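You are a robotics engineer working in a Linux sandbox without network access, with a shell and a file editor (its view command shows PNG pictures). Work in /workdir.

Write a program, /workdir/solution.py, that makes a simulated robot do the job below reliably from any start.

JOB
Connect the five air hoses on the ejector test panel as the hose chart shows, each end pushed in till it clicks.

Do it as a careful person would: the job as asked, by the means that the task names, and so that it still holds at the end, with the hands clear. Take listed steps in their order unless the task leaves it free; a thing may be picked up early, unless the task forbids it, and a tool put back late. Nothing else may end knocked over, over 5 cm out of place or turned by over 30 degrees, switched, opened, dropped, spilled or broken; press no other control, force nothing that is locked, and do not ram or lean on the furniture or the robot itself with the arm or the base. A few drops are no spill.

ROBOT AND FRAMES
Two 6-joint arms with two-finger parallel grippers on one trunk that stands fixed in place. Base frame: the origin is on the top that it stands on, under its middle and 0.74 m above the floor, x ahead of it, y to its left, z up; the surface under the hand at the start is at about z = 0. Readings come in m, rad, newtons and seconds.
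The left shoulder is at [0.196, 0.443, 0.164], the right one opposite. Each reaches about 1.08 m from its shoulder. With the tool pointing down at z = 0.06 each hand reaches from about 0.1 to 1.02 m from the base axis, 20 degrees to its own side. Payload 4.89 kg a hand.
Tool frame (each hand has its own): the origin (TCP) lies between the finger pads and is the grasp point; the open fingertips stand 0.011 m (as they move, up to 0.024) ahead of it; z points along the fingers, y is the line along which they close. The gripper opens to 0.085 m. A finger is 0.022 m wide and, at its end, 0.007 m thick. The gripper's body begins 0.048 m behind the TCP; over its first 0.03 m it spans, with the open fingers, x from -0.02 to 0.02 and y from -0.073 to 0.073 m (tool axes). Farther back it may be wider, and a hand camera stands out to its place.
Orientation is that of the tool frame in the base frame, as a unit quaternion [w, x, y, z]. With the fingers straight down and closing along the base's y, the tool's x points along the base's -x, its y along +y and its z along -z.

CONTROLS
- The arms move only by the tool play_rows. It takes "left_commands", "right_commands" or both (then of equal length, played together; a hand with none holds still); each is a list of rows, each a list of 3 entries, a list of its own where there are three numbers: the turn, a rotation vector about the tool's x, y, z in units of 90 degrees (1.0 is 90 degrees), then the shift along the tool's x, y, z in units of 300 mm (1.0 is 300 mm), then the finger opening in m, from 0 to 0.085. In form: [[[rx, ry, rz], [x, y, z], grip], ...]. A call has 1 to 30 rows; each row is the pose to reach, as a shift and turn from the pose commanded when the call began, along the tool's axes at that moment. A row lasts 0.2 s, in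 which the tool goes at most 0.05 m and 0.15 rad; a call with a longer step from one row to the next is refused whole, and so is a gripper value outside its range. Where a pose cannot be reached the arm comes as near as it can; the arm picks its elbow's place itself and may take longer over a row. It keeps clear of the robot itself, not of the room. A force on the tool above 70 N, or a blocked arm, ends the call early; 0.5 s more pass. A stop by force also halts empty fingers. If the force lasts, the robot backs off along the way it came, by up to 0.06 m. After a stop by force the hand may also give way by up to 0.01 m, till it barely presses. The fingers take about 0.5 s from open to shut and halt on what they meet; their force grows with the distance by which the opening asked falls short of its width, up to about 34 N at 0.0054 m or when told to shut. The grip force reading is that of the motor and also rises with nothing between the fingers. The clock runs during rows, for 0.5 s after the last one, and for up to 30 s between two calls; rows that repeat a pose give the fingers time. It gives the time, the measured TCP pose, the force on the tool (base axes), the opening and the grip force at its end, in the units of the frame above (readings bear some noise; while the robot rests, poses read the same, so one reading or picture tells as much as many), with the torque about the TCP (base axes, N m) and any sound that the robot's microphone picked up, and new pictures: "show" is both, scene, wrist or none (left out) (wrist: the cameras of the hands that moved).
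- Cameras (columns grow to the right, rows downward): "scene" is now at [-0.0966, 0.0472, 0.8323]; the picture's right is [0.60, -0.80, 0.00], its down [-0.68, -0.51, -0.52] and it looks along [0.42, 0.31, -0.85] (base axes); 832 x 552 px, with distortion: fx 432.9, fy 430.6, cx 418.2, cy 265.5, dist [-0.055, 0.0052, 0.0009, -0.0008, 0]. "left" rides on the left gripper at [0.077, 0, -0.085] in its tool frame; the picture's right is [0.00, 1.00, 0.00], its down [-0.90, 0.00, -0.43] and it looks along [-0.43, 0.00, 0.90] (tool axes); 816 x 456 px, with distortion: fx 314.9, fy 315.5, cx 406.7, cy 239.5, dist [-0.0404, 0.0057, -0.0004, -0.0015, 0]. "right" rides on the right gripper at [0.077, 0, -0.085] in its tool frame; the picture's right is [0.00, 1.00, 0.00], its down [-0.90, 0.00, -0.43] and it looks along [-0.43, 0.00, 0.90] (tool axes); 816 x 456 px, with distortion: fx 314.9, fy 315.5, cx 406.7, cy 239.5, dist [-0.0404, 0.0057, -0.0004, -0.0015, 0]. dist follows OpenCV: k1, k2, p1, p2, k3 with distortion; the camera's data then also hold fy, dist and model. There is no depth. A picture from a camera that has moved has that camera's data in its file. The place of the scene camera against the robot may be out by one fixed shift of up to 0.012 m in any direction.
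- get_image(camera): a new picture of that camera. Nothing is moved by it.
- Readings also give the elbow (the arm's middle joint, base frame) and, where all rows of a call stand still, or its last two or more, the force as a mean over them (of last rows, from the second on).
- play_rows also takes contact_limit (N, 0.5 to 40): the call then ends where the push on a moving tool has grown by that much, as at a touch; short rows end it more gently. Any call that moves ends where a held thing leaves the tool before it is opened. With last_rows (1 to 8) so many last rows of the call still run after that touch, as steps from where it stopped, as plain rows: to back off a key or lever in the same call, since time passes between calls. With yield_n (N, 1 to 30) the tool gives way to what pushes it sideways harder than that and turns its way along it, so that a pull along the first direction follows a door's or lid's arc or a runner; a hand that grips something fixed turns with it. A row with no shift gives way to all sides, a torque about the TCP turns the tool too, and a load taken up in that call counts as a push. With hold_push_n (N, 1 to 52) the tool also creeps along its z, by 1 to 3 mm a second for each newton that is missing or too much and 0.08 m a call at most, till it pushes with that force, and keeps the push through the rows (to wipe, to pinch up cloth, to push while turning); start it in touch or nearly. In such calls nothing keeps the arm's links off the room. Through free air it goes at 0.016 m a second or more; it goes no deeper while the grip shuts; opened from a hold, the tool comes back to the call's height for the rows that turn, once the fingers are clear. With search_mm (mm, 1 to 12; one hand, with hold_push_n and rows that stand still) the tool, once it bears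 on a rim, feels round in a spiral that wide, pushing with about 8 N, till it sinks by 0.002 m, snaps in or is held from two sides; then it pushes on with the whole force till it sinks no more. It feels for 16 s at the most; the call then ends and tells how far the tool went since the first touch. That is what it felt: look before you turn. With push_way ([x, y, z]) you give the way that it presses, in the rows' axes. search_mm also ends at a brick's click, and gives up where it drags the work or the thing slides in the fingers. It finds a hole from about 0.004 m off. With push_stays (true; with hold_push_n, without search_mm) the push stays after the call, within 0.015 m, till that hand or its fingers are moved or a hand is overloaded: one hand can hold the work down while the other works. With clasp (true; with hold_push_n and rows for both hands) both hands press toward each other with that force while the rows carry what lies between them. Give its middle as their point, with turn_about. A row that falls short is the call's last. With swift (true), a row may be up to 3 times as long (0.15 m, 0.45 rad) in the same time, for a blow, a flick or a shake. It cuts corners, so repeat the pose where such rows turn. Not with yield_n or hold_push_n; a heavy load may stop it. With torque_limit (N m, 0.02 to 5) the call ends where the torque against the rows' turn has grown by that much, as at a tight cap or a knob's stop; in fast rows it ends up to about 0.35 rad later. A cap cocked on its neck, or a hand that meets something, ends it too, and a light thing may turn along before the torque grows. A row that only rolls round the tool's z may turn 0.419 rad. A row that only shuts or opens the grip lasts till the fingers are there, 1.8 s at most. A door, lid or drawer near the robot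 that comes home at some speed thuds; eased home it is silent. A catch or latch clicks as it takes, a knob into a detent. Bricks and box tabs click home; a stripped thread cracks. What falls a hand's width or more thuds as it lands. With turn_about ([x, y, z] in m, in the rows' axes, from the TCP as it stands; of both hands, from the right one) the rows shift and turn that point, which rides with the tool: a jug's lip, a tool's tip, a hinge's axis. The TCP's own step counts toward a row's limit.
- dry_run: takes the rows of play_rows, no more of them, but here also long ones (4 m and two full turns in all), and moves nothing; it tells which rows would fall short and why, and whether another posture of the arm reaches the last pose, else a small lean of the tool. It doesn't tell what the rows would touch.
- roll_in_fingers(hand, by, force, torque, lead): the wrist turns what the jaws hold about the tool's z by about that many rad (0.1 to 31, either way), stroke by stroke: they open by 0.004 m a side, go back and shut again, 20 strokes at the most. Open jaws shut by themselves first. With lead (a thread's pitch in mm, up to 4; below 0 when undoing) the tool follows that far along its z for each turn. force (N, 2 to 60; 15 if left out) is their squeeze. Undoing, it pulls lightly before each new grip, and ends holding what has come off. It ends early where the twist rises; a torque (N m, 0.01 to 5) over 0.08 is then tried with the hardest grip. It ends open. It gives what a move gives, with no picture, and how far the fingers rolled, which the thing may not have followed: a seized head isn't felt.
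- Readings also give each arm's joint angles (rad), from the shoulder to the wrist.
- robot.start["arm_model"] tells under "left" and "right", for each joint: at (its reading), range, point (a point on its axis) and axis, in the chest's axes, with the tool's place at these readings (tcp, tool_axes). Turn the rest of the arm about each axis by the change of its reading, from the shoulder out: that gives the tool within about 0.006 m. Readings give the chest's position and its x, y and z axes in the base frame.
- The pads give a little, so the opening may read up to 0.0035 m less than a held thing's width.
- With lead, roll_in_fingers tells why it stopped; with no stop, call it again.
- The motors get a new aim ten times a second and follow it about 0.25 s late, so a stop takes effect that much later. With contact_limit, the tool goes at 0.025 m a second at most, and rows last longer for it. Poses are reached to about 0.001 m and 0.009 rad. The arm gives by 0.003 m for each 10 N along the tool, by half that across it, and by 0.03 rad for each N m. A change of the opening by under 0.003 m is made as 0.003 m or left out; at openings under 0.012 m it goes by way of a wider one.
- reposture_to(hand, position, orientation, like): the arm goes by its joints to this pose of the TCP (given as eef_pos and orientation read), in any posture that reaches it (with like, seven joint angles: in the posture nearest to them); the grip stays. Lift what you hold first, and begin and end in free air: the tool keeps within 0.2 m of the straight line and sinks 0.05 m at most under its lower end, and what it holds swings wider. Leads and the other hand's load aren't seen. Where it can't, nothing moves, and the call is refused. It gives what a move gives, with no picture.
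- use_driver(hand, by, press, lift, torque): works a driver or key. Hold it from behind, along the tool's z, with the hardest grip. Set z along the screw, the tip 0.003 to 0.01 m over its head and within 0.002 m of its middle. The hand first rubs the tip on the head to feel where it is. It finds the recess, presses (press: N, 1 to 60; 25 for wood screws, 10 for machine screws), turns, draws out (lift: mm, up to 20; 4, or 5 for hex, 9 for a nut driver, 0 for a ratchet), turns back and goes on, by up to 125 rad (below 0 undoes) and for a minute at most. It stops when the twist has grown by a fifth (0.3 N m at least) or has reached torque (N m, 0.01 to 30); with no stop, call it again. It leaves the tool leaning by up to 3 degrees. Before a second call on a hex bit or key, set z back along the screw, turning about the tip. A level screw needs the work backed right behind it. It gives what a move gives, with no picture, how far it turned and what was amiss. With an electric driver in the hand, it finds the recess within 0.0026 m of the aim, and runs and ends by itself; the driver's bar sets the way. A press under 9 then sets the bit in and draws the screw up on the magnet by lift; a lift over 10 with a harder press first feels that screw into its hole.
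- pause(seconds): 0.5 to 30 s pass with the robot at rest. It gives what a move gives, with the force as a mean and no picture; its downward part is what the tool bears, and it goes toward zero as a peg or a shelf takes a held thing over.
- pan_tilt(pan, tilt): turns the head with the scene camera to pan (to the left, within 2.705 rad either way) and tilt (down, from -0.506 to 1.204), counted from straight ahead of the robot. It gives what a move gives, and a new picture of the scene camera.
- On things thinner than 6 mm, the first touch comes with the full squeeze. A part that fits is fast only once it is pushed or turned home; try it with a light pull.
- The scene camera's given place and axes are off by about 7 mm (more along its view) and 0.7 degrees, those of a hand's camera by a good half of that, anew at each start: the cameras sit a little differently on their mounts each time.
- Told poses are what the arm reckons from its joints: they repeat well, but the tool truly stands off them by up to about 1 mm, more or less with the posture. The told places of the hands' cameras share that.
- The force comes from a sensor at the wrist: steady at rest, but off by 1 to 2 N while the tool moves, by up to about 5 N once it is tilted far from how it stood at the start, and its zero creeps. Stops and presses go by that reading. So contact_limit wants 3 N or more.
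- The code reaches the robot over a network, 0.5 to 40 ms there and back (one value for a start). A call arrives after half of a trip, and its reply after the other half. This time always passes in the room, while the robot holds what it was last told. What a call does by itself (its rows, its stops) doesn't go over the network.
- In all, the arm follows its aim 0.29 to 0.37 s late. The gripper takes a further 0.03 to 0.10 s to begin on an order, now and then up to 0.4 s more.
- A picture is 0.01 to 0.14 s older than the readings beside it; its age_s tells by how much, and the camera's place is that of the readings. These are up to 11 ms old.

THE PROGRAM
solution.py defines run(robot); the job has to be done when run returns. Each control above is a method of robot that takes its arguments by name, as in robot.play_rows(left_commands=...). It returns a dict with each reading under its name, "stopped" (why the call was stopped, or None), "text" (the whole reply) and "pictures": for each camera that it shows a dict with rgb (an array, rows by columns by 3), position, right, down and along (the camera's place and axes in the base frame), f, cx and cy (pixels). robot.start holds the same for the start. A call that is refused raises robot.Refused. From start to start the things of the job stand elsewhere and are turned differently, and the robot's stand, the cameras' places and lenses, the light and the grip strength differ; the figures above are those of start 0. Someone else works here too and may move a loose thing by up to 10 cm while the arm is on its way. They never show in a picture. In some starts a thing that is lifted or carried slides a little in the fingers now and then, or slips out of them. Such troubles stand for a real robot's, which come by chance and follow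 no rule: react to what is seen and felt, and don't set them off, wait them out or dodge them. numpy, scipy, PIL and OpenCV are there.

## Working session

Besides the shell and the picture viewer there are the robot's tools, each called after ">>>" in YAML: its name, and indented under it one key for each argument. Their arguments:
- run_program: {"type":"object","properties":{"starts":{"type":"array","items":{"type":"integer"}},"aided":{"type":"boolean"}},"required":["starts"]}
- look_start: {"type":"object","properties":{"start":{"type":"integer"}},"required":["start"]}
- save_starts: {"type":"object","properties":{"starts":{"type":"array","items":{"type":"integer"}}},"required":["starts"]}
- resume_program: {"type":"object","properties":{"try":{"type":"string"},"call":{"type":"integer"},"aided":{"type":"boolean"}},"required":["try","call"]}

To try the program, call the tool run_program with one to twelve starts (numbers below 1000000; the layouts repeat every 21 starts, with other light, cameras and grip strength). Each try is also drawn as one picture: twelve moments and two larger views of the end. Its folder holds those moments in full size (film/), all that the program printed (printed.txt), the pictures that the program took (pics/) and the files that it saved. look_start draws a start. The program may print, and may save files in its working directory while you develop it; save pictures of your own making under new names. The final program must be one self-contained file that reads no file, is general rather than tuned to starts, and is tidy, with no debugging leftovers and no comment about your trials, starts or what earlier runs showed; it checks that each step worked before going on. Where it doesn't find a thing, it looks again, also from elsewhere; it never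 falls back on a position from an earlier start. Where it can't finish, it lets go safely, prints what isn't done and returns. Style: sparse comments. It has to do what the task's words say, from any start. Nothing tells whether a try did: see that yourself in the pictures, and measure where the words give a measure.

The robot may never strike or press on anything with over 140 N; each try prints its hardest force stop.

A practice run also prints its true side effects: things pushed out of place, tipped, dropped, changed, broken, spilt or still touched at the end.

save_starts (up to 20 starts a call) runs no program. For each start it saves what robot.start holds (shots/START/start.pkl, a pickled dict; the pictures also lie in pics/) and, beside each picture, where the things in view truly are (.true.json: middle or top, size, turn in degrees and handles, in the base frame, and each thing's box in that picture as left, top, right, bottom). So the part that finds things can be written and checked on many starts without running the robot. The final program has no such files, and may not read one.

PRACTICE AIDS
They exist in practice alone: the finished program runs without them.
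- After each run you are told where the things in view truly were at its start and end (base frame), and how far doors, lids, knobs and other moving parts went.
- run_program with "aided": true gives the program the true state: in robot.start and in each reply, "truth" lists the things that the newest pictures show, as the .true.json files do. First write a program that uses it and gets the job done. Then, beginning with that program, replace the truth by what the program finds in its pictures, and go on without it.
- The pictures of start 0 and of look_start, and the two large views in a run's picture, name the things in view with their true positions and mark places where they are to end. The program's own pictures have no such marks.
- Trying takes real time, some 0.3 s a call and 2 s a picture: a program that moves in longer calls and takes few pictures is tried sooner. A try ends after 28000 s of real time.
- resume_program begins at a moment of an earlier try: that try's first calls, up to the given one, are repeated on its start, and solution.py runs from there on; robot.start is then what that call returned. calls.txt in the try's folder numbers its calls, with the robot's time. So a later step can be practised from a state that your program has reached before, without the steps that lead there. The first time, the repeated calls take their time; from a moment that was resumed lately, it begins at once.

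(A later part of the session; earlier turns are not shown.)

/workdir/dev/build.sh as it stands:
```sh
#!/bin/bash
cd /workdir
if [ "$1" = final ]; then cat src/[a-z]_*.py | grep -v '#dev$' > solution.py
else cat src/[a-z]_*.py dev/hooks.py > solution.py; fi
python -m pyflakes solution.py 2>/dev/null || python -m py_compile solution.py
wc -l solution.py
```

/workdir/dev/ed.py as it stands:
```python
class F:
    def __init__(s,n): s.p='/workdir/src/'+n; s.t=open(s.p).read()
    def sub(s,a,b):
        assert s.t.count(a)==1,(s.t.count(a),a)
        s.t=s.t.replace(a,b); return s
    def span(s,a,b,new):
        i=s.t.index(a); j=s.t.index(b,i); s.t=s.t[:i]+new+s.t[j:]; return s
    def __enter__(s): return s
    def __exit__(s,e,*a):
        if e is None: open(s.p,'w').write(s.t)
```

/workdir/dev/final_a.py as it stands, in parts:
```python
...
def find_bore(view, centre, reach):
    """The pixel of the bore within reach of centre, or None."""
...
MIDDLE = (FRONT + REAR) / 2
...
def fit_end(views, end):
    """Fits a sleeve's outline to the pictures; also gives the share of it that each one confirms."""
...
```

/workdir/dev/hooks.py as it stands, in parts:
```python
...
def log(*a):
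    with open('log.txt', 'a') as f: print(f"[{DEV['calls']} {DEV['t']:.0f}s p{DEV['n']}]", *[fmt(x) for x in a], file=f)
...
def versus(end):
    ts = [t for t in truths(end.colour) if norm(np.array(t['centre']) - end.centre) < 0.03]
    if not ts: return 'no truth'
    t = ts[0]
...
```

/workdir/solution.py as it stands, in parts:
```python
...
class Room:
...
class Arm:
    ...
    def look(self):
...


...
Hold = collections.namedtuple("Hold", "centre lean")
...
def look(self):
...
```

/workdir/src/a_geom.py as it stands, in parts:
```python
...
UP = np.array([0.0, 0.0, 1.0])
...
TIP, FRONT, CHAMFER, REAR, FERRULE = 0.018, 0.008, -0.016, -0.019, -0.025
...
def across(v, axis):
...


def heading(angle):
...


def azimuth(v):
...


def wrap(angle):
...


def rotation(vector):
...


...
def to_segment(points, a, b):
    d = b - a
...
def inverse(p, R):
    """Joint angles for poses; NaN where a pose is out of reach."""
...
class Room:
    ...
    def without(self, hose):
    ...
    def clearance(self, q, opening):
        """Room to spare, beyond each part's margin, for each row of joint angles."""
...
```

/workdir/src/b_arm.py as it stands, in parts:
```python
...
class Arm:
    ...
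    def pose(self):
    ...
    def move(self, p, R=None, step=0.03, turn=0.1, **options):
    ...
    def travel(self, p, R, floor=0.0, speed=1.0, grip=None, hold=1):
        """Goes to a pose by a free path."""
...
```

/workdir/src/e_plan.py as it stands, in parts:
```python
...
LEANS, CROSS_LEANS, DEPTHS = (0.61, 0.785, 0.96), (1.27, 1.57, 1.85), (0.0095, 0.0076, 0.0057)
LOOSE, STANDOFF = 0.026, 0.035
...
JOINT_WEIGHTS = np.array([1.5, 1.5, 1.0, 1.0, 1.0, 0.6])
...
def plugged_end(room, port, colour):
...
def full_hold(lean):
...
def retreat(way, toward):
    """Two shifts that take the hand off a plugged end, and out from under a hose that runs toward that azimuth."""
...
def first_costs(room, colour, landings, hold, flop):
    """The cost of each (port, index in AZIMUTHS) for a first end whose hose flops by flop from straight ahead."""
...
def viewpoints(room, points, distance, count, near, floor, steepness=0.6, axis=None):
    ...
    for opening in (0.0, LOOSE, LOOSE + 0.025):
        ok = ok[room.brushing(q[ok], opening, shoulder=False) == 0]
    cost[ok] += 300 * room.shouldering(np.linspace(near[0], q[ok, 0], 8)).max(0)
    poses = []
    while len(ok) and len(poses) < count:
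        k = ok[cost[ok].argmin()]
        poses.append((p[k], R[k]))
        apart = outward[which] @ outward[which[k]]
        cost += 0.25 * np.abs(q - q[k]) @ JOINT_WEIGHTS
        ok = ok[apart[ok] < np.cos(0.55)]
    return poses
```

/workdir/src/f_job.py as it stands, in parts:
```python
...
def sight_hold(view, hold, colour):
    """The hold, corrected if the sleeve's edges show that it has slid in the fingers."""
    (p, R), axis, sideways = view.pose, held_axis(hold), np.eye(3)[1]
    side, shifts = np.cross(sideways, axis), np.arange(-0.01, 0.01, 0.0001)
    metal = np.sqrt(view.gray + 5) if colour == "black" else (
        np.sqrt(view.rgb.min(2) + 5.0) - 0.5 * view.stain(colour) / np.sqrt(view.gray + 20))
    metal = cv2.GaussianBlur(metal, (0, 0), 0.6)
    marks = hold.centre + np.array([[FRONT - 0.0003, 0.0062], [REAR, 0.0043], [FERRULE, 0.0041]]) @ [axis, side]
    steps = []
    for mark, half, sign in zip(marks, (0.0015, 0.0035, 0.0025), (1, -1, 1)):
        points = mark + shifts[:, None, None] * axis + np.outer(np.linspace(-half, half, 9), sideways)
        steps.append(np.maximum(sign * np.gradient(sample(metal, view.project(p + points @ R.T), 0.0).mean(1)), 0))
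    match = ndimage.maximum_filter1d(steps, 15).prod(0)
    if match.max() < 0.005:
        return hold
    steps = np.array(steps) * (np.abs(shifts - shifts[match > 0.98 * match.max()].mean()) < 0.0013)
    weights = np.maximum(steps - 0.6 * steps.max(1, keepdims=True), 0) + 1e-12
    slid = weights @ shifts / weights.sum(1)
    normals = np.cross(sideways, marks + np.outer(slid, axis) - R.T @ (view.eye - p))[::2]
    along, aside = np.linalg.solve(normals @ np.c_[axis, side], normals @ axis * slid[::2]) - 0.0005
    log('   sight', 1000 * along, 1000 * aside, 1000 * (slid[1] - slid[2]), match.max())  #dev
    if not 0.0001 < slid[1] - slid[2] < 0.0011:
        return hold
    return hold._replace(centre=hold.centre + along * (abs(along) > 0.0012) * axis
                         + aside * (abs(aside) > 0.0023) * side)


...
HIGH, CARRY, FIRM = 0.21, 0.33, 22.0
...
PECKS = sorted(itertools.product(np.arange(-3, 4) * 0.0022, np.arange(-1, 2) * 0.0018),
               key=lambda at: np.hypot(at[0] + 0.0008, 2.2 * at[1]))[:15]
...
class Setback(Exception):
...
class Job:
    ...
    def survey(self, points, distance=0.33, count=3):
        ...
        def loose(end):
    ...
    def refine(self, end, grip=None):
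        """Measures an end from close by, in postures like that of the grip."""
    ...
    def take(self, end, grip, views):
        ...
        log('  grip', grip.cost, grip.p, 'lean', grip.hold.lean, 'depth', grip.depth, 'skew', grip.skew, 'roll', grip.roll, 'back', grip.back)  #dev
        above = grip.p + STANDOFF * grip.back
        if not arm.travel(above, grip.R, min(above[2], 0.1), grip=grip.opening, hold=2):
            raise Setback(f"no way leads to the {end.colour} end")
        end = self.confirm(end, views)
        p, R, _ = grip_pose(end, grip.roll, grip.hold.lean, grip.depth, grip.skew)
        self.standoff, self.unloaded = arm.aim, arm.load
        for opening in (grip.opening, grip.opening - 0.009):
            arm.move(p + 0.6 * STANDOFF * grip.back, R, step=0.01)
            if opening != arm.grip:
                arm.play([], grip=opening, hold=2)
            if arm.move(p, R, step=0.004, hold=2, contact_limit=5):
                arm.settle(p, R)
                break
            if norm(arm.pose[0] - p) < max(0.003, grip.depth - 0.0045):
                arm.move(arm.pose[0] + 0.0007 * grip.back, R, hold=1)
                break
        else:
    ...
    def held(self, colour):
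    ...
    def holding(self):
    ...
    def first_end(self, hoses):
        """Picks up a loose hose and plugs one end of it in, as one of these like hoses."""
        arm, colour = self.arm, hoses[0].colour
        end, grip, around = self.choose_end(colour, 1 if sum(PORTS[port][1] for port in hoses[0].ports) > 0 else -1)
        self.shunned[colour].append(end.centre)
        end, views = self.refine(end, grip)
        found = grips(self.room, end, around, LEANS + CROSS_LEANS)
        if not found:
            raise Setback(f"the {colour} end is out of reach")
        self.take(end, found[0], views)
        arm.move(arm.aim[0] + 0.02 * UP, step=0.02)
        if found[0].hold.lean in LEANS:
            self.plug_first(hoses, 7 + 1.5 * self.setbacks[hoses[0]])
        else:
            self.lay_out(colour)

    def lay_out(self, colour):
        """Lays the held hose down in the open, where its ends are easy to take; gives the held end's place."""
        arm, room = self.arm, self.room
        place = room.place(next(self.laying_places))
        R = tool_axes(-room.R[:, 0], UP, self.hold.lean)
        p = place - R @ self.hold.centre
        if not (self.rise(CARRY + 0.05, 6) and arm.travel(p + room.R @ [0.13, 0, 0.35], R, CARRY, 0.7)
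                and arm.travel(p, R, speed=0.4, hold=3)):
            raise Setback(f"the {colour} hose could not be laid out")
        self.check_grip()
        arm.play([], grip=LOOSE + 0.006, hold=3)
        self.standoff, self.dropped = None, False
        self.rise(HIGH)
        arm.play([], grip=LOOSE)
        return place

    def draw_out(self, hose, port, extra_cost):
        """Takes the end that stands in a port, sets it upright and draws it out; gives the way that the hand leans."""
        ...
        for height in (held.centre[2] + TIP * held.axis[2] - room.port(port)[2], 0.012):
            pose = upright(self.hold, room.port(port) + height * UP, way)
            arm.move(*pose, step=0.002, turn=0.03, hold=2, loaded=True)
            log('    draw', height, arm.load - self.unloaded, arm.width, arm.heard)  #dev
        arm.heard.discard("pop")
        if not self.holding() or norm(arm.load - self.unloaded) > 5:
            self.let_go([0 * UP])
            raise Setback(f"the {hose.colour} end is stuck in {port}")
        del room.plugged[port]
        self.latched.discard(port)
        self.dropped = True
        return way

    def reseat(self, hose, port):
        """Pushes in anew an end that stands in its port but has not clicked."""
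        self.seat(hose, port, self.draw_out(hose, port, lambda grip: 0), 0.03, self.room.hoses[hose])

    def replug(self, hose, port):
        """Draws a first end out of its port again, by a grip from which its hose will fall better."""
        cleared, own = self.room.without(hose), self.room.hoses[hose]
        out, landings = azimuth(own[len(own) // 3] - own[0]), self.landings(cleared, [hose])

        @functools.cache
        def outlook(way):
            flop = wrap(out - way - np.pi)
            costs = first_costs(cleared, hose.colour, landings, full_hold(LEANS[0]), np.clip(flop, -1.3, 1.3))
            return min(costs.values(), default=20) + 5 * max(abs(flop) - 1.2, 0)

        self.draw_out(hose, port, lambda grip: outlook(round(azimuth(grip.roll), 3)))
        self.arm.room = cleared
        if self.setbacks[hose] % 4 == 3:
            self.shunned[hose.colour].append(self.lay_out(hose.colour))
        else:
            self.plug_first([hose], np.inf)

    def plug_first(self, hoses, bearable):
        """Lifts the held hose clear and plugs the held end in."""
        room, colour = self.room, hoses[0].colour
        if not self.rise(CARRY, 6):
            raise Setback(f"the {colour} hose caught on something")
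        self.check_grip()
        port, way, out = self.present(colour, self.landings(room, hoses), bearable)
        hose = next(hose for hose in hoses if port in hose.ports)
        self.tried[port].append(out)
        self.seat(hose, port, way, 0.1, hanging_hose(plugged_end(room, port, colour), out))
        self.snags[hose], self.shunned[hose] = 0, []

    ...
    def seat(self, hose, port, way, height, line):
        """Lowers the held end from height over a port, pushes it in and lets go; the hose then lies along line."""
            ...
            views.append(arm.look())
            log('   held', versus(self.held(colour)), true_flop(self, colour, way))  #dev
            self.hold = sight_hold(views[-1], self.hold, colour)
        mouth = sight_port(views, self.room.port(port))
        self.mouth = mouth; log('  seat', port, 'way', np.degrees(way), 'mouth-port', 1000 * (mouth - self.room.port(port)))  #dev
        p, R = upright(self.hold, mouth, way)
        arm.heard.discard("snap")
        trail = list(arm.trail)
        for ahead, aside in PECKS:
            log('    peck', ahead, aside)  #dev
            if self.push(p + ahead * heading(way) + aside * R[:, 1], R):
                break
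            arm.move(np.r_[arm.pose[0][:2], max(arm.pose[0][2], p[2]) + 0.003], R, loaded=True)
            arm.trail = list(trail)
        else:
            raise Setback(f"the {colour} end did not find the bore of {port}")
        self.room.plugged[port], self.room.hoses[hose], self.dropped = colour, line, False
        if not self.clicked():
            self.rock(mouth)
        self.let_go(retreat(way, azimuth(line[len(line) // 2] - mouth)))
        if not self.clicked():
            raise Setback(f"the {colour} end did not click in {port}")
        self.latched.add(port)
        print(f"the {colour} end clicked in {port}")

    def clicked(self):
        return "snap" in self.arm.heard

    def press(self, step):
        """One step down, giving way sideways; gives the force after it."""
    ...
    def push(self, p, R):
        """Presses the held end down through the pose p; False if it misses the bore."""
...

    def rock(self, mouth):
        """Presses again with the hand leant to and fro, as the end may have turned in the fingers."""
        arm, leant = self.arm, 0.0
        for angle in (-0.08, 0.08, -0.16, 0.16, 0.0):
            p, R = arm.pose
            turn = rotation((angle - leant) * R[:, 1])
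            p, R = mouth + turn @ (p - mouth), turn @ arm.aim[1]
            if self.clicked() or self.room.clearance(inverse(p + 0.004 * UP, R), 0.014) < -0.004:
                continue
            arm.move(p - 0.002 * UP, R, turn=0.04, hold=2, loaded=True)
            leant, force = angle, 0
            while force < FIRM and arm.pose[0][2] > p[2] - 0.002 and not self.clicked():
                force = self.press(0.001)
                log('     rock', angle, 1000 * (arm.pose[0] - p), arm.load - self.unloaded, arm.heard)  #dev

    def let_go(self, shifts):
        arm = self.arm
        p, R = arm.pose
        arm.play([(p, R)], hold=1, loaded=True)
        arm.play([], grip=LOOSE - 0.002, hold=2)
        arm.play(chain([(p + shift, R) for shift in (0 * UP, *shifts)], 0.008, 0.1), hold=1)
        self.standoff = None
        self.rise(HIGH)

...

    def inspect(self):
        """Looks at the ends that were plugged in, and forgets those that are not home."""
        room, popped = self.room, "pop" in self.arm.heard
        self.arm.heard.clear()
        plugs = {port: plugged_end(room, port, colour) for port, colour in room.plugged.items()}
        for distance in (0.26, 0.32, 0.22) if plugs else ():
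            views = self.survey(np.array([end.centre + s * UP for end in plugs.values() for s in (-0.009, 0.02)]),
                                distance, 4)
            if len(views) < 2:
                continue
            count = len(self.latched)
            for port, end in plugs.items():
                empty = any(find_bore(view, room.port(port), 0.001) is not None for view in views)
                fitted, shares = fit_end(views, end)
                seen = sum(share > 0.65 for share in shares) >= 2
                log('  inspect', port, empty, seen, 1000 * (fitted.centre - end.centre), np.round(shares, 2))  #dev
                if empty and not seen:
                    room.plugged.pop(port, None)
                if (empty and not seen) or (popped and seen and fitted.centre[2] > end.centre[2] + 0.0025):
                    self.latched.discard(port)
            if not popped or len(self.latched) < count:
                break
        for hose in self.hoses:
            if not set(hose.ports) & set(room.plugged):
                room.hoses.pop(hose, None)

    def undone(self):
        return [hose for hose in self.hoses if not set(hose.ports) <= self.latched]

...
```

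```bash
cd /workdir; cat src/d_find.py; cat dev/lg.sh dev/sum.sh; nproc; ls runs | tail -30
```

```text
# ---------------------------------------------------------------- finding hoses

MIDDLE = (FRONT + REAR) / 2
PATCH = np.stack(np.meshgrid(*[np.arange(-0.036, 0.0361, 0.0015)] * 2), -1).reshape(-1, 2)
PATCH = PATCH[norm(PATCH) < 0.036]


def square_to(axis):
    u = across(np.eye(3)[np.abs(axis).argmin()], axis)
    return np.array([u, np.cross(axis, u)])


def blobs(view, colour):
    """Rays to the thick spots of a colour, with the depth that each would have as a sleeve."""
    thickness = cv2.distanceTransform(view.mask(colour).astype(np.uint8), cv2.DIST_L2, 5)
    peaks = np.argwhere((thickness >= ndimage.maximum_filter(thickness, 9)) & (thickness > 3.8) & (thickness < 30))
    taken, found = np.zeros(thickness.shape, bool), []
    for v, u in sorted(peaks, key=lambda at: -thickness[at[0], at[1]]):
        if taken[v, u]:
            continue
        size = thickness[v, u]
        top, left = max(v - int(3.5 * size), 0), max(u - int(3.5 * size), 0)
        window = np.s_[top:v + int(3.5 * size) + 1, left:u + int(3.5 * size) + 1]
        labels = ndimage.label(thickness[window] > 0.72 * size, np.ones((3, 3)))[0]
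        core = labels == labels[v - top, u - left]
        taken[window] |= core
        if core.sum() < 3 * size * size:
            row, column = ndimage.center_of_mass(core)
            found.append((view.rays([left + column, top + row])[0], view.f * SLEEVE_R / size))
    return found


@functools.cache
def stencils():
    """Parts of PATCH (sleeve, hose, around, ahead) for sleeves at 48 turns and 10 slants."""
    turn, slant = np.divmod(np.arange(480), 10)
    way = heading(turn * np.pi / 24)[:, :2]
    along, aside = way @ PATCH.T, (way[:, ::-1] * [1, -1]) @ PATCH.T
    short, steep = np.cos(slant * np.pi / 18)[:, None], np.sin(slant * np.pi / 18)[:, None]

    def rod(start, stop, radius):
        bulge = steep * np.sqrt(np.maximum(radius ** 2 - aside ** 2, 0))
        return ((np.abs(aside) < radius) & (along > (start - MIDDLE) * short - bulge)
                & (along < (stop - MIDDLE) * short + bulge))

    body = rod(REAR - 0.002, FRONT + 0.002, 0.0082)
    return np.array([rod(REAR + 0.002, FRONT - 0.001, 0.0056), rod(FERRULE - 0.012, FERRULE - 0.002, 0.0025),
                     rod(REAR - 0.005, TIP + 0.003, 0.0125) & ~body & ~rod(-0.06, REAR, 0.0055),
                     rod(FRONT, TIP + 0.012, 0.003) & ~body], np.float32)


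def likeness(view, colour, middle, trial_axes):
    """For each axis, how much the picture looks like a sleeve there; NaN if it is out of sight."""
    ray = unit(middle - view.eye)
    plane, parts = square_to(ray), stencils()
    shown = view.shows(colour, middle + PATCH @ plane).astype(np.float32)
    seen = parts @ np.isfinite(shown).astype(np.float32)
    score = np.array([0.8, 0.2, -1.2, -0.2]) @ (parts @ np.nan_to_num(shown) / np.maximum(seen, 3))
    score[seen[0] < 0.6 * parts[0].sum(1)] = np.nan
    turn = np.rint(azimuth(trial_axes @ plane.T) * 24 / np.pi) % 48
    slant = np.rint(np.arcsin(np.minimum(np.abs(trial_axes @ ray), 1)) * 18 / np.pi)
    return score[(10 * turn + slant).astype(int)]


def outline(view, centre, axis):
    """Points of a sleeve (along, across, across) on its outline in the picture, with their normals."""
    ring = circle(1.0, 32)[:, :2]
    body = np.concatenate([np.c_[np.full(32, s), ring * r] for s, r in (
        (FRONT, SLEEVE_R - 0.0006), (FRONT - 0.0006, SLEEVE_R), (CHAMFER, SLEEVE_R), (REAR, 0.0048))])
    frame = np.vstack([axis, square_to(axis)])
    pixels = view.project(centre + body @ frame)
    hull = cv2.convexHull(pixels.astype(np.float32), returnPoints=False)[:, 0]
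    edges = np.roll(pixels[hull], -1, 0) - pixels[hull]
    run = np.r_[0, np.cumsum(norm(edges))]
    spots = np.arange(0, run[-1], max(run[-1] / 70, 1.0))
    k = np.searchsorted(run, spots, "right") - 1
    t = ((spots - run[k]) / norm(edges)[k])[:, None]
    points = body[hull[k]] * (1 - t) + body[np.roll(hull, -1)[k]] * t
    normals = unit(edges[k][:, ::-1] * [1, -1])
    at = view.project(centre + points @ frame)
    normals *= np.sign(dot(normals, at - pixels.mean(0)))[:, None]
    scale = view.f / view.depth(centre)
    tip, front, rear, tail = view.project(centre + np.outer([TIP, FRONT, REAR, FERRULE - 0.01], axis))
    clear = (to_segment(at, tip, front) > 0.0034 * scale) & (to_segment(at, rear, tail) > 0.005 * scale)
    return points[clear] @ frame, normals[clear]


def fit_end(views, end):
    """Fits a sleeve's outline to the pictures; also gives the share of it that each one confirms."""
    centre, axis = end.centre, end.axis
    stains = [view.stain(end.colour) for view in views]
    for reach in (0.003, 0.002, 0.0015, 0.001, 0.001):
        tilts, slopes, errors, weights, owners = square_to(axis), [], [], [], []
        for index, (view, stain) in enumerate(zip(views, stains)):
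            points, normals = outline(view, centre, axis)
            seen = ~np.isnan(view.shows(end.colour, centre + points))
            points, normals = points[seen], normals[seen]
            pixels, scale = view.project(centre + points), view.f / view.depth(centre)
            steps = np.linspace(-1, 1, 31) * max(reach * scale, 2.0)
            probes = pixels[:, None] + normals[:, None] * steps[:, None]
            drop = np.nan_to_num(sample(stain, probes - 0.6 * normals[:, None])
                                 - sample(stain, probes + 0.6 * normals[:, None]))
            peak = drop.max(1, initial=0)
            top = np.maximum(drop - 0.75 * peak[:, None], 0) + 1e-9
            moves = [np.broadcast_to(e, points.shape) for e in np.eye(3)] + [np.cross(t, points) for t in tilts]
            shifts = [dot(view.project(centre + points + 1e-4 * m) - pixels, normals) / 1e-4 for m in moves]
            slopes.append(np.stack(shifts + [np.full(len(points), k == index) for k in range(len(views))], -1))
            errors.append(top @ steps / top.sum(1))
            weights.append(np.clip(peak / 8 - 0.5, 0, 1))
            owners.append(np.full(len(points), index))
        J, e, w, owners = (np.concatenate(v) for v in (slopes, errors, weights, owners))
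        # The unknowns: a shift, a tilt, and how far each picture's blur swells the outline.
        prior = np.diag(np.r_[np.full(3, 1e5), np.full(2, 10.0), np.full(len(views), 1.0)])
        x = np.zeros(len(prior))
        for softness in (3.0, 1.5, 0.8, 0.5, 0.5):
            robust = w / (1 + ((e - J @ x) / softness) ** 2) ** 2
            x = np.linalg.solve((J.T * robust) @ J + prior, (J.T * robust) @ e)
        centre, axis = centre + x[:3], rotation(x[3:5] @ tilts) @ axis
    agrees = (np.abs(e - J @ x) < 0.6) & (w > 0.5) & (np.abs(x[5 + owners]) < 1.3)
    return End(end.colour, centre, axis), [agrees[owners == i].sum() / max((owners == i).sum(), 25)
                                           for i in range(len(views))]


def judge(views, end):
    middle = end.centre + MIDDLE * end.axis
    return np.array([likeness(view, end.colour, middle, end.axis[None])[0] for view in views])


def has_metal(view, end):
    """Whether the ferrule or the stem shows bright beside a black sleeve."""
    def gray(places):
        points = end.centre + np.outer(places, end.axis)[:, None] + circle(0.0015, 5)[:, :2] @ square_to(end.axis)
        return sample(view.gray, view.project(points), 0.0)

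    dark = np.median(gray(np.linspace(CHAMFER, FRONT, 9)))
    return max(gray([-0.021, -0.023]).max(), gray([0.012, 0.015]).max()) > 1.5 * dark + 35


def guess_sleeves(views, colour, room):
    """Places, best first, where a thick spot in one view meets the same colour in the others."""
    guesses, disc = [], PATCH[norm(PATCH) < 0.0065]
    for view in views:
        for ray, depth in blobs(view, colour):
            points = view.eye + np.outer(np.arange(0.65 * depth, 1.7 * depth, 0.002) / (ray @ view.R[:, 2]), ray)
            possible = ((points[:, 2] > 0.001) & (points[:, 2] < 0.25) & (room.to_panel(points, plugs=False) > 0.002)
                        & (room.to_walls(points) > -0.03) & (norm((points - BASE)[:, :2]) > 0.075))
            support = np.zeros(len(points))
            for other in views:
                toward = unit(points[len(points) // 2] - other.eye)
                if toward @ ray < 0.99 and possible.any():
                    support += np.nan_to_num(other.shows(colour, points[:, None] + disc @ square_to(toward))).mean(1)
            smooth = ndimage.gaussian_filter1d(support, 1.5) * possible
            peaks = np.flatnonzero((smooth >= ndimage.maximum_filter1d(smooth, 15)) & (support > 0.65) & possible)
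            guesses += [(smooth[k], points[k]) for k in peaks]
    return [place for _, place in sorted(guesses, key=lambda guess: -guess[0])]


def find_ends(views, colour, room):
    """The hose ends that at least two of the views show."""
    trial_axes, tried, ends = directions(400), [], []
    for middle in guess_sleeves(views, colour, room):
        if any(norm(middle - e.centre) < 0.016 for e in ends) or any(norm(middle - m) < 0.003 for m in tried):
            continue
        tried.append(middle)
        scores = np.array([likeness(view, colour, middle, trial_axes) for view in views])
        best = np.maximum(np.nan_to_num(scores) - 0.25, 0).sum(0).argmax()
        witnesses = [view for view, score in zip(views, scores[:, best]) if score > 0.35]
        if len(witnesses) < 2:
            continue
        end, shares = fit_end(witnesses, End(colour, middle - MIDDLE * trial_axes[best], trial_axes[best]))
        scores = judge(views, end)
        flipped = End(colour, end.centre + 2 * MIDDLE * end.axis, -end.axis)
        if np.nansum(judge(witnesses, flipped)) > np.nansum(judge(witnesses, end)):
            end, shares = fit_end(witnesses, flipped)
            scores = judge(views, end)
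        if (sorted(shares)[-2] > 0.65 and (scores > 0.6).sum() >= max(2, (scores < 0.2).sum())
                and all(norm(end.centre - e.centre) > 0.011 for e in ends)
                and room.to_panel(end.centre, plugs=False) > 0.004
                and (colour != "black" or sum(has_metal(view, end) for view in witnesses) >= 2)):
            ends.append(end)
    return ends


def arch(one, other, n=24):
    """The line that a hose would take between two ends."""
    a, b = one.centre + FERRULE * one.axis, other.centre + FERRULE * other.axis
    t = np.linspace(0, 1, 200)[:, None]
    for pull in np.arange(0.03, 0.2, 0.005):
        curve = ((1 - t) ** 3 * a + 3 * t * (1 - t) ** 2 * (a - pull * one.axis)
                 + 3 * t * t * (1 - t) * (b - pull * other.axis) + t ** 3 * b)
        run = np.r_[0, np.cumsum(norm(np.diff(curve, axis=0)))]
        if run[-1] > HOSE_LENGTH:
            break
    return curve[np.searchsorted(run, np.linspace(0, 0.999 * run[-1], n))]


def trace(views, root, room):
    """Follows a hose from one end; gives its line, its other end and the share that the pictures confirm."""
    masks = [view.mask(root.colour) for view in views]
    fields = [ndimage.gaussian_filter(ndimage.distance_transform_edt(mask) - ndimage.distance_transform_edt(~mask), 0.7)
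              for mask in masks]

    def strays(points, radius):
        inside = np.array([np.where(np.isnan(view.shows(root.colour, points)), np.nan,
                                    sample(field, view.project(points)) * view.depth(points) / view.f)
                           for view, field in zip(views, fields)])
        return np.where(inside > radius + 0.005, np.nan, np.clip(radius - inside, 0, 0.005))

    bends = np.vstack([0 * UP, 0.13 * directions(14), 0.3 * directions(22), 0.55 * directions(22)])
    radii = [HOSE_R] * 24 + [0.004, SLEEVE_R, 0.004]
    lines, ways, costs = (root.centre + FERRULE * root.axis)[None, None], -root.axis[None], np.zeros(1)
    for radius in radii:
        turned = unit(ways[:, None] + bends)
        points = lines[:, -1:] + HOSE_LENGTH / 24 * turned
        stiffness, weight = (60, 1) if radius == HOSE_R else (200, 2)
        total = costs[:, None] + stiffness * (1 - dot(turned, ways[:, None])) + weight * (
            np.nan_to_num(strays(points, radius), nan=0.0024) ** 2 / 0.0022 ** 2).sum(0)
        total += 3 * (np.minimum(points[..., 2], room.to_panel(points, plugs=False)) < 0)
        order = np.argsort(total, axis=None)[:6000]
        cells = np.rint(np.c_[points.reshape(-1, 3)[order] / 0.002, turned.reshape(-1, 3)[order] / 0.25])
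        keep = order[np.sort(np.unique(cells, axis=0, return_index=True)[1])[:500]]
        parent, bend = np.divmod(keep, len(bends))
        lines = np.concatenate([lines[parent], points[parent, bend][:, None]], 1)
        ways, costs = turned[parent, bend], total[parent, bend]
    best = lines[0]
    axis = unit(best[-1] - best[-4])
    confirmed = (strays(best[1:], np.array(radii)) < 0.003).sum(0) >= 2
    fine = np.stack([np.interp(np.linspace(0, 24, 73), np.arange(25), v) for v in best[:25].T], -1)
    return fine, End(root.colour, best[-4] - FERRULE * axis, axis), confirmed.mean()


def lying_hoses(views, room):
    """Points of the table that hoses cover."""
    grid = np.stack(np.meshgrid(np.arange(-0.38, 0.36, 0.002), np.arange(-0.49, 0.4, 0.002), [0.004]), -1)
    points = room.place(grid.reshape(-1, 3))
    points = points[(room.to_panel(points) > 0) & (room.to_walls(points) > 0)]
    covered = np.zeros(len(points), bool)
    for colour in ("yellow", "blue", "black"):
        shown = np.array([view.shows(colour, points) for view in views])
        covered |= (shown == 1).sum(0) >= np.maximum(2, 2 * (shown == 0).sum(0) + 1)
    return points[covered]
#!/bin/bash
# lg.sh RUN from to  (call numbers)
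awk -v a=${2:-0} -v b=${3:-99999} '{n=substr($1,2)+0; if(n>=a&&n<=b) print}' /workdir/runs/$1/log.txt | grep -vE "${4:-push|   held|sight|found|rise|peck 0.0000 0.0000|refine|fitted}" | sed -e 's/(stopped in row.*)//' -e 's/the force on the tool changed by as much as was asked; the commanded pose now lies on the row.s line, as far along as the tool got/FORCE/' | cut -c1-${5:-210}
#!/bin/bash
# summary of runs
for d in /workdir/runs/$1*; do echo "== $d"; grep -E "SETBACK|DONE|Error|!!|shoulder|wiggle|peck" $d/log.txt | grep -v "None (heard: snap)" | grep -v "peck 0.0000 0.0000" | cut -c1-${2:-200} | head -${3:-30}; done
2
043_start146
043_start148
044_start130
045_start130
045_start151
045_start152
045_start162
045_start167
045_start168
046_start1000
046_start1001
046_start1002
046_start1003
046_start1004
046_start1005
046_start1006
046_start1007
046_start1008
046_start1009
046_start1010
046_start1011
047_start1003
048_start1003
049_start1003
050_start1003
051_start1003
052_start1003
053_start1003
054_start1003
055_start1003
```

```bash
cd /workdir; echo "pops outside draw:"; grep -l "pop" runs/0[3-4]*/log.txt | while read f; do n=$(grep -c "heard: pop" $f); d=$(grep -c " draw 0.0120" $f); echo "$f pops $n draws $d"; done | head -40; echo; grep -c " rock " runs/04[0-7]*/log.txt | grep -v ":0"; cat runs/046_start1002/printed.txt
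```

```text
pops outside draw:
runs/031_start120/log.txt pops 3 draws 0
runs/031_start125/log.txt pops 4 draws 0
runs/036_start125/log.txt pops 1 draws 0
runs/042_start127/log.txt pops 1 draws 3
runs/043_start130/log.txt pops 7 draws 2
runs/043_start141/log.txt pops 2 draws 2
runs/043_start146/log.txt pops 3 draws 2
runs/044_start130/log.txt pops 1 draws 0
runs/045_start162/log.txt pops 3 draws 3
runs/045_start167/log.txt pops 3 draws 3

runs/042_start127/log.txt:12
runs/045_start162/log.txt:4
runs/045_start168/log.txt:6
the yellow end clicked in LEFT BACK
the yellow end clicked in 1B
the blue end clicked in LEFT OUT
the free end of the hose in LEFT OUT cannot be brought to 1A
the blue end clicked in 1A
the blue end clicked in LEFT OUT
the black end clicked in P
the black end clicked in AIR
the yellow end clicked in RIGHT BACK
the free end of the hose in RIGHT BACK cannot be brought to 2B
the yellow end clicked in RIGHT BACK
the yellow end clicked in 2B
no blue hose was found within reach
the blue end clicked in RIGHT OUT
the free end of the hose in RIGHT OUT cannot be brought to 2A
the blue end clicked in RIGHT OUT
the blue end clicked in 2A
all five hoses are connected
```

```bash
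cd /workdir; for r in 043_start130 043_start146 044_start130 036_start125; do echo "== $r"; grep -E "pop|SETBACK|STEP|DONE|inspect .* True" runs/$r/log.txt | cut -c1-170 | head -50; done
```

```text
== 043_start130
[13 25s p6] STEP (yellow, (1B, LEFT BACK)) None None 0
[65 128s p18] STEP (yellow, (2B, RIGHT BACK)) 2B True 0
[115 212s p30] STEP (yellow, (1B, LEFT BACK)) None None 0
[177 340s p46] STEP (yellow, (1B, LEFT BACK)) 1B True 0
[223 414s p58] STEP (blue, (1A, LEFT OUT)) None None 0
[283 549s p71] STEP (blue, (1A, LEFT OUT)) 1A True 0
[333 627s p83] STEP (blue, (2A, RIGHT OUT)) None None 0
[391 740s p96]       !! None (heard: pop) [0.3595 0.2838 0.2096] F [-1.  -0.4 -2.7] M [ 0.31 -0.11 -0.15]
[399 757s p100]   inspect 2B False True [0.4907 0.2544 1.4428] [1.   1.   0.69 0.55]
[399 757s p100]   inspect RIGHT BACK True False [-1.1701  0.6246 -0.1192] [0.   0.   0.   0.04]
[399 757s p100]   inspect 1B False True [ 1.1113 -0.9061  0.9225] [0.48 0.98 0.49 0.7 ]
[399 757s p100]   inspect LEFT BACK False True [-0.2101  0.6125 -1.0018] [0.83 0.42 0.98 0.94]
[399 757s p100]   inspect 1A False True [ 0.5469 -0.0738 -0.1288] [1.   0.69 0.96 0.85]
[399 757s p100]   inspect LEFT OUT False True [ 0.0157  0.1681 -0.2093] [0.68 0.92 0.96 0.96]
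[399 757s p100]   inspect 2A False True [0.4472 0.0371 0.0994] [0.96 0.98 0.78 0.73]
[399 757s p100] STEP (blue, (2A, RIGHT OUT)) 2A True 0
[452 841s p112] STEP (yellow, (2B, RIGHT BACK)) 2B True 0
[458 851s p115] SETBACK the free end of the hose in 2B cannot be brought to RIGHT BACK
[459 854s p115] STEP (yellow, (2B, RIGHT BACK)) 2B True 2
[465 869s p118] SETBACK the yellow end has moved
[466 871s p118]       !! None (heard: pop) [0.3768 0.379  0.2091] F [ 0.1  0.1 -1.1] M [ 0.    0.16 -0.01]
[475 889s p122]   inspect 2B False True [ 0.7333 -0.788   1.5307] [0.57 0.43 0.95 0.75]
[475 889s p122]   inspect 1B False True [ 0.2564 -0.6897  0.9036] [0.53 0.44 0.89 0.84]
[475 889s p122]   inspect LEFT BACK False True [ 0.3525 -0.1223  0.0008] [1.   0.96 0.9  0.74]
[475 889s p122]   inspect 1A False True [ 0.2768 -0.1594 -0.3572] [0.94 0.76 0.82 1.  ]
[475 889s p122]   inspect LEFT OUT False True [ 0.0488 -0.2832  0.6346] [0.96 0.93 0.92 0.96]
[475 889s p122]   inspect 2A True False [-2.2106 -1.0861 -0.2289] [0.   0.   0.55 0.  ]
[475 889s p122]   inspect RIGHT OUT False True [-0.1103  0.8383 -1.1112] [0.94 0.96 0.82 0.78]
[475 889s p122] STEP (blue, (2A, RIGHT OUT)) RIGHT OUT True 0
[494 922s p129] SETBACK the blue hose caught on something
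[498 930s p129] STEP (blue, (2A, RIGHT OUT)) RIGHT OUT True 1
[504 939s p132] SETBACK the free end of the hose in RIGHT OUT cannot be brought to 2A
[505 942s p132] STEP (blue, (2A, RIGHT OUT)) RIGHT OUT True 3
[519 969s p136]       !! None (heard: pop) [0.346  0.2558 0.1021] F [-0.29 -1.31 -2.89] M [ 0.4   0.05 -0.08]
[519 969s p136]     draw 0.0120 [ 0.1255 -0.3362 -0.2767] 0.0129 {'pop'}
[555 1044s p142] STEP (blue, (2A, RIGHT OUT)) RIGHT OUT True 0
[610 1140s p154] STEP (yellow, (2B, RIGHT BACK)) 2B True 3
[616 1156s p157] SETBACK the yellow end has moved
[627 1177s p161]   inspect 2B False True [ 0.6934 -0.797   1.4251] [1.   0.62 0.79 0.94]
[627 1177s p161]   inspect 1B False True [ 0.5223 -0.4863 -0.1255] [0.59 0.29 0.69 0.98]
[627 1177s p161]   inspect LEFT BACK False True [ 0.2983 -0.0967  0.1542] [1.   1.   0.96 0.79]
[627 1177s p161]   inspect 1A False True [ 0.1815 -0.4489  1.924 ] [0.96 0.96 0.79 1.  ]
[627 1177s p161]   inspect LEFT OUT False True [-0.0129 -0.2584  0.388 ] [0.96 0.91 0.92 0.94]
[627 1177s p161]   inspect RIGHT OUT False True [-0.3387  0.3471 -0.2792] [0.96 0.91 0.84 0.91]
[627 1177s p161]   inspect 2A False True [1.6325 0.5103 0.8269] [0.96 0.83 0.63 0.7 ]
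[627 1177s p161] STEP (yellow, (2B, RIGHT BACK)) 2B True 4
[633 1190s p164] SETBACK the yellow end has moved
[643 1209s p168]   inspect 2B False True [ 0.6217 -0.6501  1.0765] [1.   0.58 0.68 1.  ]
[643 1209s p168]   inspect 1B False True [ 0.4109 -0.472  -0.1366] [0.63 0.35 0.74 0.92]
[643 1209s p168]   inspect LEFT BACK False True [0.2883 0.0208 0.0948] [1.   0.98 1.   0.79]
== 043_start146
[13 24s p6] STEP (yellow, (1B, LEFT BACK)) None None 0
[65 127s p19] STEP (yellow, (1B, LEFT BACK)) 1B True 0
[71 136s p22] SETBACK the free end of the hose in 1B cannot be brought to LEFT BACK
[72 138s p22] STEP (yellow, (1B, LEFT BACK)) 1B True 2
[85 159s p26]       !! None (heard: pop) [0.2336 0.4801 0.1099] F [-0.48  0.92 -0.14] M [-0.16 -0.06  0.02]
[85 159s p26]     draw 0.0120 [-0.2275  0.2302 -0.4454] 0.0127 {'pop', 'snap'}
[121 224s p32] STEP (yellow, (1B, LEFT BACK)) 1B True 0
[168 294s p44] STEP (blue, (1A, LEFT OUT)) None None 0
[219 398s p56]       !! None (heard: pop) [0.3172 0.572  0.2099] F [ 0.3  1.  -1.5] M [-0.25  0.   -0.05]
[227 411s p60]   inspect 1B False True [ 0.2961  1.0377 -0.0601] [0.39 0.7  0.8  0.78]
[227 411s p60]   inspect LEFT BACK True False [0. 0. 0.] [0. 0. 0. 0.]
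[227 411s p60]   inspect 1A False True [ 0.209  -0.6309  1.3328] [0.62 0.92 1.   0.9 ]
[227 411s p60] STEP (blue, (1A, LEFT OUT)) 1A True 0
[281 493s p72] STEP (yellow, (1B, LEFT BACK)) 1B True 0
[330 566s p84] STEP (black, (P, AIR)) None None 0
[384 672s p97] STEP (black, (P, AIR)) AIR True 0
[435 745s p109] STEP (yellow, (2B, RIGHT BACK)) None None 0
[487 844s p122] STEP (yellow, (2B, RIGHT BACK)) RIGHT BACK True 0
[537 918s p134] STEP (blue, (2A, RIGHT OUT)) None None 0
[592 1020s p147] STEP (blue, (2A, RIGHT OUT)) RIGHT OUT True 0
[598 1028s p150] SETBACK the free end of the hose in RIGHT OUT cannot be brought to 2A
[599 1031s p150] STEP (blue, (2A, RIGHT OUT)) RIGHT OUT True 2
[613 1056s p154]       !! None (heard: pop) [0.299  0.3058 0.1015] F [-0.74 -0.21 -0.66] M [ 0.07 -0.09 -0.1 ]
[613 1056s p154]     draw 0.0120 [ 0.4239 -0.4629 -0.7991] 0.0127 {'pop', 'snap'}
[649 1122s p160] STEP (blue, (2A, RIGHT OUT)) RIGHT OUT True 0
[708 1219s p176]   inspect 1B False True [0.8334 0.0372 0.9304] [0.39 0.39 0.73 1.  ]
[708 1219s p176]   inspect 1A False True [-0.3434 -0.0502  0.9075] [0.85 1.   0.69 0.7 ]
[708 1219s p176]   inspect LEFT OUT False True [ 0.113  -1.0897  0.8584] [0.77 0.7  0.58 1.  ]
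[708 1219s p176]   inspect LEFT BACK False True [0.2536 0.0698 0.2888] [1.   0.39 0.81 0.52]
[708 1219s p176]   inspect AIR False True [-0.0343  0.1987 -0.2573] [0.92 0.93 0.92 0.87]
[708 1219s p176]   inspect P True True [ 0.4439 -0.7401 -0.2333] [0.84 0.94 1.   0.3 ]
[708 1219s p176]   inspect RIGHT BACK False True [-0.89   -0.126   0.1943] [0.94 0.9  0.96 0.65]
[708 1219s p176]   inspect 2B False True [ 1.2263 -0.2638  0.6627] [0.67 0.94 0.78 0.86]
[708 1219s p176]   inspect RIGHT OUT False True [-0.8579  0.0481  0.3776] [0.89 0.81 0.86 0.83]
[708 1219s p176]   inspect 2A False True [ 0.6185 -0.2165  0.2977] [0.9  0.98 1.   0.56]
[710 1223s p176] DONE 10 setbacks 2
== 044_start130
[5 743s p2]       !! None (heard: pop) [0.3241 0.319  0.1263] F [-1.12  0.37 -5.23] M [ 0.3  -0.15 -0.18]
[5 743s p2] at 0.2500 [0.3241 0.319  0.1263] [-0.52  0.97 -3.43] [ 0.3  -0.15 -0.18] {'pop'}
[7 745s p3] at 0.3750 [0.3299 0.3131 0.1403] [-0.1  -0.3  -0.67] [ 0.39 -0.07 -0.09] {'pop'}
[9 747s p4] at 0.5000 [0.3359 0.3067 0.1535] [-0.32 -0.31 -0.53] [ 0.36 -0.07 -0.11] {'pop'}
[11 749s p5] at 0.6250 [0.3418 0.3014 0.1678] [-0.43 -0.82 -0.34] [ 0.42 -0.1  -0.11] {'pop'}
[13 751s p6] at 0.7500 [0.3473 0.2952 0.1813] [-0.63 -0.41 -0.54] [ 0.39 -0.12 -0.16] {'pop'}
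[15 752s p7] at 0.8750 [0.3535 0.2893 0.1957] [-0.89 -0.22 -0.31] [ 0.32 -0.14 -0.16] {'pop'}
[17 754s p8] at 1.0000 [0.3595 0.2839 0.2092] [-0.27 -0.42 -0.38] [ 0.38 -0.07 -0.1 ] {'pop'}
== 036_start125
[3 245s p1]       !! None (heard: pop) [0.2352 0.5799 0.0986] F [ 0.3 -0.7 -2.1] M [ 0.14  0.14 -0.04]
```

```bash
cd /workdir; cp -r src dev/snap046; cat > /tmp/e.py <<'EOF'
from ed import F
with F('f_job.py') as f:
    # sight_hold: only the slide along the sleeve
    f.sub('''    along, aside = np.linalg.solve(normals @ np.c_[axis, side], normals @ axis * slid[::2]) - 0.0005
    log('   sight', 1000 * along, 1000 * aside, 1000 * (slid[1] - slid[2]), match.max())  #dev
    if not 0.0001 < slid[1] - slid[2] < 0.0011:
        return hold
    return hold._replace(centre=hold.centre + along * (abs(along) > 0.0012) * axis
                         + aside * (abs(aside) > 0.0023) * side)
''', '''    along = np.linalg.solve(normals @ np.c_[axis, side], normals @ axis * slid[::2])[0] - 0.0005
    log('   sight', 1000 * along, 1000 * (slid[1] - slid[2]), match.max())  #dev
    if abs(along) < 0.0012 or not 0.0001 < slid[1] - slid[2] < 0.0011:
        return hold
    return hold._replace(centre=hold.centre + along * axis)
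''')
    f.sub('''            arm.move(p + 0.6 * STANDOFF * grip.back, R, step=0.01)
''', '''            arm.move(p + 0.6 * STANDOFF * grip.back, R, step=0.005, contact_limit=8)
''')
    f.sub('''                and arm.travel(p, R, speed=0.4, hold=3)):
            raise Setback(f"the {colour} hose could not be laid out")
''', '''                and arm.travel(p + 0.02 * UP, R, speed=0.4)):
            raise Setback(f"the {colour} hose could not be laid out")
        arm.move(p, R, step=0.005, hold=3, contact_limit=5)
''')
    f.sub('''            end, views = self.refine(end, grip)
        except Setback:
            self.inspect()
            raise
        self.take(end, grip, views)
''', '''            end, views = self.refine(end, grip)
        except Setback:
            self.inspect()
            raise
        if end.axis[2] > -0.95 or to_segment(room.port(port), end.centre, end.centre + TIP * end.axis) > 0.004:
            self.forget(port)
            raise Setback(f"the {hose.colour} end has left {port}")
        self.take(end, grip, views)
''')
    f.sub('''        del room.plugged[port]
        self.latched.discard(port)
        self.dropped = True
        return way
''', '''        self.forget(port)
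        return way

    def forget(self, port):
        """Notes that a port is empty, and that its end will be found near the panel."""
        room, self.dropped = self.room, True
        room.plugged.pop(port, None)
        room.hoses = {hose: line for hose, line in room.hoses.items() if set(hose.ports) & set(room.plugged)}
        self.latched.discard(port)
''')
    f.span('''    def replug(self''', '''    def plug_first(''', '''    def replug(self, hose, port):
        """Draws a first end out of its port again, by a grip from which its hose will fall better."""
        cleared, own = self.room.without(hose), self.room.hoses[hose]
        out, landings = azimuth(own[len(own) // 3] - own[0]), self.landings(cleared, [hose])

        @functools.cache
        def outlook(way):
            flop = wrap(out - way - np.pi)
            costs = first_costs(cleared, hose.colour, landings, full_hold(LEANS[0]), np.clip(flop, -1.3, 1.3))
            return min(costs.values(), default=20) + 5 * max(abs(flop) - 1.2, 0)

        self.draw_out(hose, port, lambda grip: outlook(round(azimuth(grip.roll), 3)))
        try:
            if self.setbacks[hose] % 4 < 3:
                self.plug_first([hose], np.inf)
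        finally:
            if self.holding():
                self.shunned[hose.colour].append(self.lay_out(hose.colour))

''')
    f.span('''        for ahead, aside in PECKS:''', '''    def clicked(self):''', '''        for ahead, aside in PECKS:
            log('    peck', ahead, aside)  #dev
            entered = self.push(p + ahead * heading(way) + aside * R[:, 1], R)
            if entered and (self.clicked() or self.rock(colour, mouth)):
                break
            arm.move(np.r_[arm.pose[0][:2], max(arm.pose[0][2], p[2]) + 0.003], loaded=True)
            arm.trail = list(trail)
            if entered:
                raise Setback(f"the {colour} end did not click in {port}")
        else:
            raise Setback(f"the {colour} end did not find the bore of {port}")
        self.room.plugged[port], self.room.hoses[hose], self.dropped = colour, line, False
        self.latched.add(port)
        print(f"the {colour} end clicked in {port}")
        self.let_go(retreat(way, azimuth(line[len(line) // 2] - mouth)))

''')
    f.span('''    def rock(self''', '''    def let_go(''', '''    def rock(self, colour, mouth):
        """Stands an end that has turned in the fingers upright in the bore, and presses again; True at the click."""
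        arm, end, leant = self.arm, self.held(colour), 0.0
        tip = np.r_[mouth[:2], end.centre[2] - TIP]
        line = arm.pose[1].T @ (tip - end.centre - MIDDLE * end.axis)
        log('     pivot', np.degrees(np.arctan2(line[0], line[2]) - self.hold.lean), versus(end))  #dev
        for angle in self.hold.lean - np.arctan2(line[0], line[2]) + np.array([0, -0.08, 0.08, -0.16, 0.16]):
            p, R = arm.pose
            turn = rotation((angle - leant) * R[:, 1])
            p, R = mouth + turn @ (p - mouth), turn @ arm.aim[1]
            if self.clicked() or self.room.clearance(inverse(p + 0.004 * UP, R), 0.014) < -0.004:
                continue
            arm.move(p - 0.002 * UP, R, turn=0.04, hold=2, loaded=True)
            leant, force = angle, 0
            while force < FIRM and arm.pose[0][2] > p[2] - 0.006 and not self.clicked():
                force = self.press(0.001)
                log('     rock', angle, 1000 * (arm.pose[0] - p), arm.load - self.unloaded, arm.heard)  #dev
        return self.clicked()

''')
    f.span('''    def inspect(self):''', '''    def undone(''', '''    def inspect(self):
        """Looks at the ends that were plugged in; after a pop, one of them has to be out."""
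        room, popped, support = self.room, "pop" in self.arm.heard, collections.Counter()
        self.arm.heard.clear()
        plugs = {port: plugged_end(room, port, colour) for port, colour in room.plugged.items()}
        for distance in (0.26, 0.32, 0.22) if plugs else ():
            views = self.survey(np.array([end.centre + s * UP for end in plugs.values() for s in (-0.009, 0.02)]),
                                distance, 4)
            if len(views) < 2:
                continue
            for port, end in plugs.items():
                empty = any(find_bore(view, room.port(port), 0.001) is not None for view in views)
                fitted, shares = fit_end(views, end)
                seen = sum(share > 0.65 for share in shares) >= 2
                support[port] += sum(sorted(shares)[-2:]) - 200 * max(fitted.centre[2] - end.centre[2] - 0.002, 0)
                log('  inspect', port, empty, seen, 1000 * (fitted.centre - end.centre), np.round(shares, 2))  #dev
                if empty and not seen:
                    self.forget(port)
            if not popped or len(room.plugged) < len(plugs):
                return
        self.latched.discard(min(support, key=support.get, default=None))

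''')
with F('e_plan.py') as f:
    f.sub('''        cost += 0.25 * np.abs(q - q[k]) @ JOINT_WEIGHTS
''', '''        cost += 0.25 * np.abs(q - q[k]) @ JOINT_WEIGHTS
        if axis is not None:
            around = across(outward[which], axis)
            cost += 10 * np.maximum(np.abs(around @ around[k]) - 0.8, 0)
''')
EOF
cd dev; PYTHONPATH=. python /tmp/e.py; cd ..; dev/build.sh; grep -n "dropped" src/f_job.py
```

```text
1944 solution.py
119:        self.standoff, self.unloaded, self.hold, self.dropped = None, None, None, False
286:            self.dropped = True
293:        bands.insert(0 if self.dropped else 2, (-0.18, 0.18))
302:                extra = 3 * tries + 20 * self.dropped * room.to_panel(end.centre)
339:        self.standoff, self.dropped = None, False
378:        room, self.dropped = self.room, True
547:        self.room.plugged[port], self.room.hoses[hose], self.dropped = colour, line, False
```

```bash
cd /workdir; cat > /tmp/e.py <<'EOF'
from ed import F
with F('f_job.py') as f:
    f.sub('''        """Pushes in anew an end that stands in its port but has not clicked."""
        self.seat(hose, port, self.draw_out(hose, port, lambda grip: 0), 0.03, self.room.hoses[hose])
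''', '''        """Pushes in anew an end that stands in its port but may have come loose."""
        line = self.room.hoses[hose]
        self.seat(hose, port, self.draw_out(hose, port, lambda grip: 0), 0.03, line)
''')
    f.sub('''            arm.move(np.r_[arm.pose[0][:2], max(arm.pose[0][2], p[2]) + 0.003], loaded=True)
''', '''            arm.move(np.r_[arm.pose[0][:2], max(arm.pose[0][2], p[2]) + (0.012 if entered else 0.003)], loaded=True)
''')
EOF
cd dev; PYTHONPATH=. python /tmp/e.py; cd ..
cat > /tmp/jam.py <<'EOF'
arm.room = room = Room([0.3703, 0.4025, 0.0]); room.plugged = {}; room.hoses = {}
job.hold = Hold(np.array([-0.0035, 0, 0.0248]), 0.61)
arm.grip = 0
arm.idle = [(arm.pose[1], arm.force)]
hose = job.hoses[2]
mouth = np.array([0.345, 0.538, 0.054])
p, R = arm.pose
arm.look(); log('start', versus(job.held('blue')))
ok = job.push(p - 0.0025 * UP, R)
log('entered', ok, job.clicked())
arm.look()
if ok and not job.clicked():
    log('rock', job.rock('blue', mouth))
arm.look(); log('end', versus(job.held('blue')))
job.let_go(retreat(azimuth(R[:, 0]), azimuth(R[:, 0]) + np.pi))
arm.look()
EOF
python dev/resume.py 047_start1003 30 /tmp/jam.py; tail -30 solution.py | cut -c1-160
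```

```text
1945 solution.py
        if 0.03 < norm(d) < 0.26: out.append(f"true flop {np.degrees(wrap(azimuth(d) - way - np.pi)):.0f} reach {norm(d[:2]):.3f} dz {d[2]:.3f}")
    return out

import base64
STATE = pickle.loads(base64.b64decode("gASVwgcAAAAAAAB9lCiMBW1vdW50lIwWbnVtcHkuX2NvcmUubXVsdGlhcnJheZSMDF9yZWNvbnN0cnVjdJSTlIwFbnVtcHmUjAduZGFycmF5lJOUSwCFlEMBY
def run(robot):
    job = Job(robot); arm = job.arm
    arm.room = room = Room(STATE['origin'], STATE['yaw']); arm.mount = STATE['mount']
    job.hoses = [Hose('yellow', ('1B', 'LEFT BACK')), Hose('yellow', ('2B', 'RIGHT BACK')), Hose('blue', ('1A', 'LEFT OUT')), Hose('blue', ('2A', 'RIGHT OUT')),
    room.plugged = STATE['plugged']; job.latched = STATE['latched'] or set(room.plugged)
    room.hoses = {next(h for h in job.hoses if k == tuple(h) or k in h.ports): v for k, v in STATE['hoses'].items()}
    if STATE['limit'] is not None: room.swing_limit = STATE['limit']
    if STATE['hold']: job.hold = Hold(*STATE['hold'])
    arm.grip = 0 if arm.width < 0.015 else LOOSE
    arm.room = room = Room([0.3703, 0.4025, 0.0]); room.plugged = {}; room.hoses = {}
    job.hold = Hold(np.array([-0.0035, 0, 0.0248]), 0.61)
    arm.grip = 0
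    arm.idle = [(arm.pose[1], arm.force)]
    hose = job.hoses[2]
    mouth = np.array([0.345, 0.538, 0.054])
    p, R = arm.pose
    arm.look(); log('start', versus(job.held('blue')))
    ok = job.push(p - 0.0025 * UP, R)
    log('entered', ok, job.clicked())
    arm.look()
    if ok and not job.clicked():
        log('rock', job.rock('blue', mouth))
    arm.look(); log('end', versus(job.held('blue')))
    job.let_go(retreat(azimuth(R[:, 0]), azimuth(R[:, 0]) + np.pi))
    arm.look()
```

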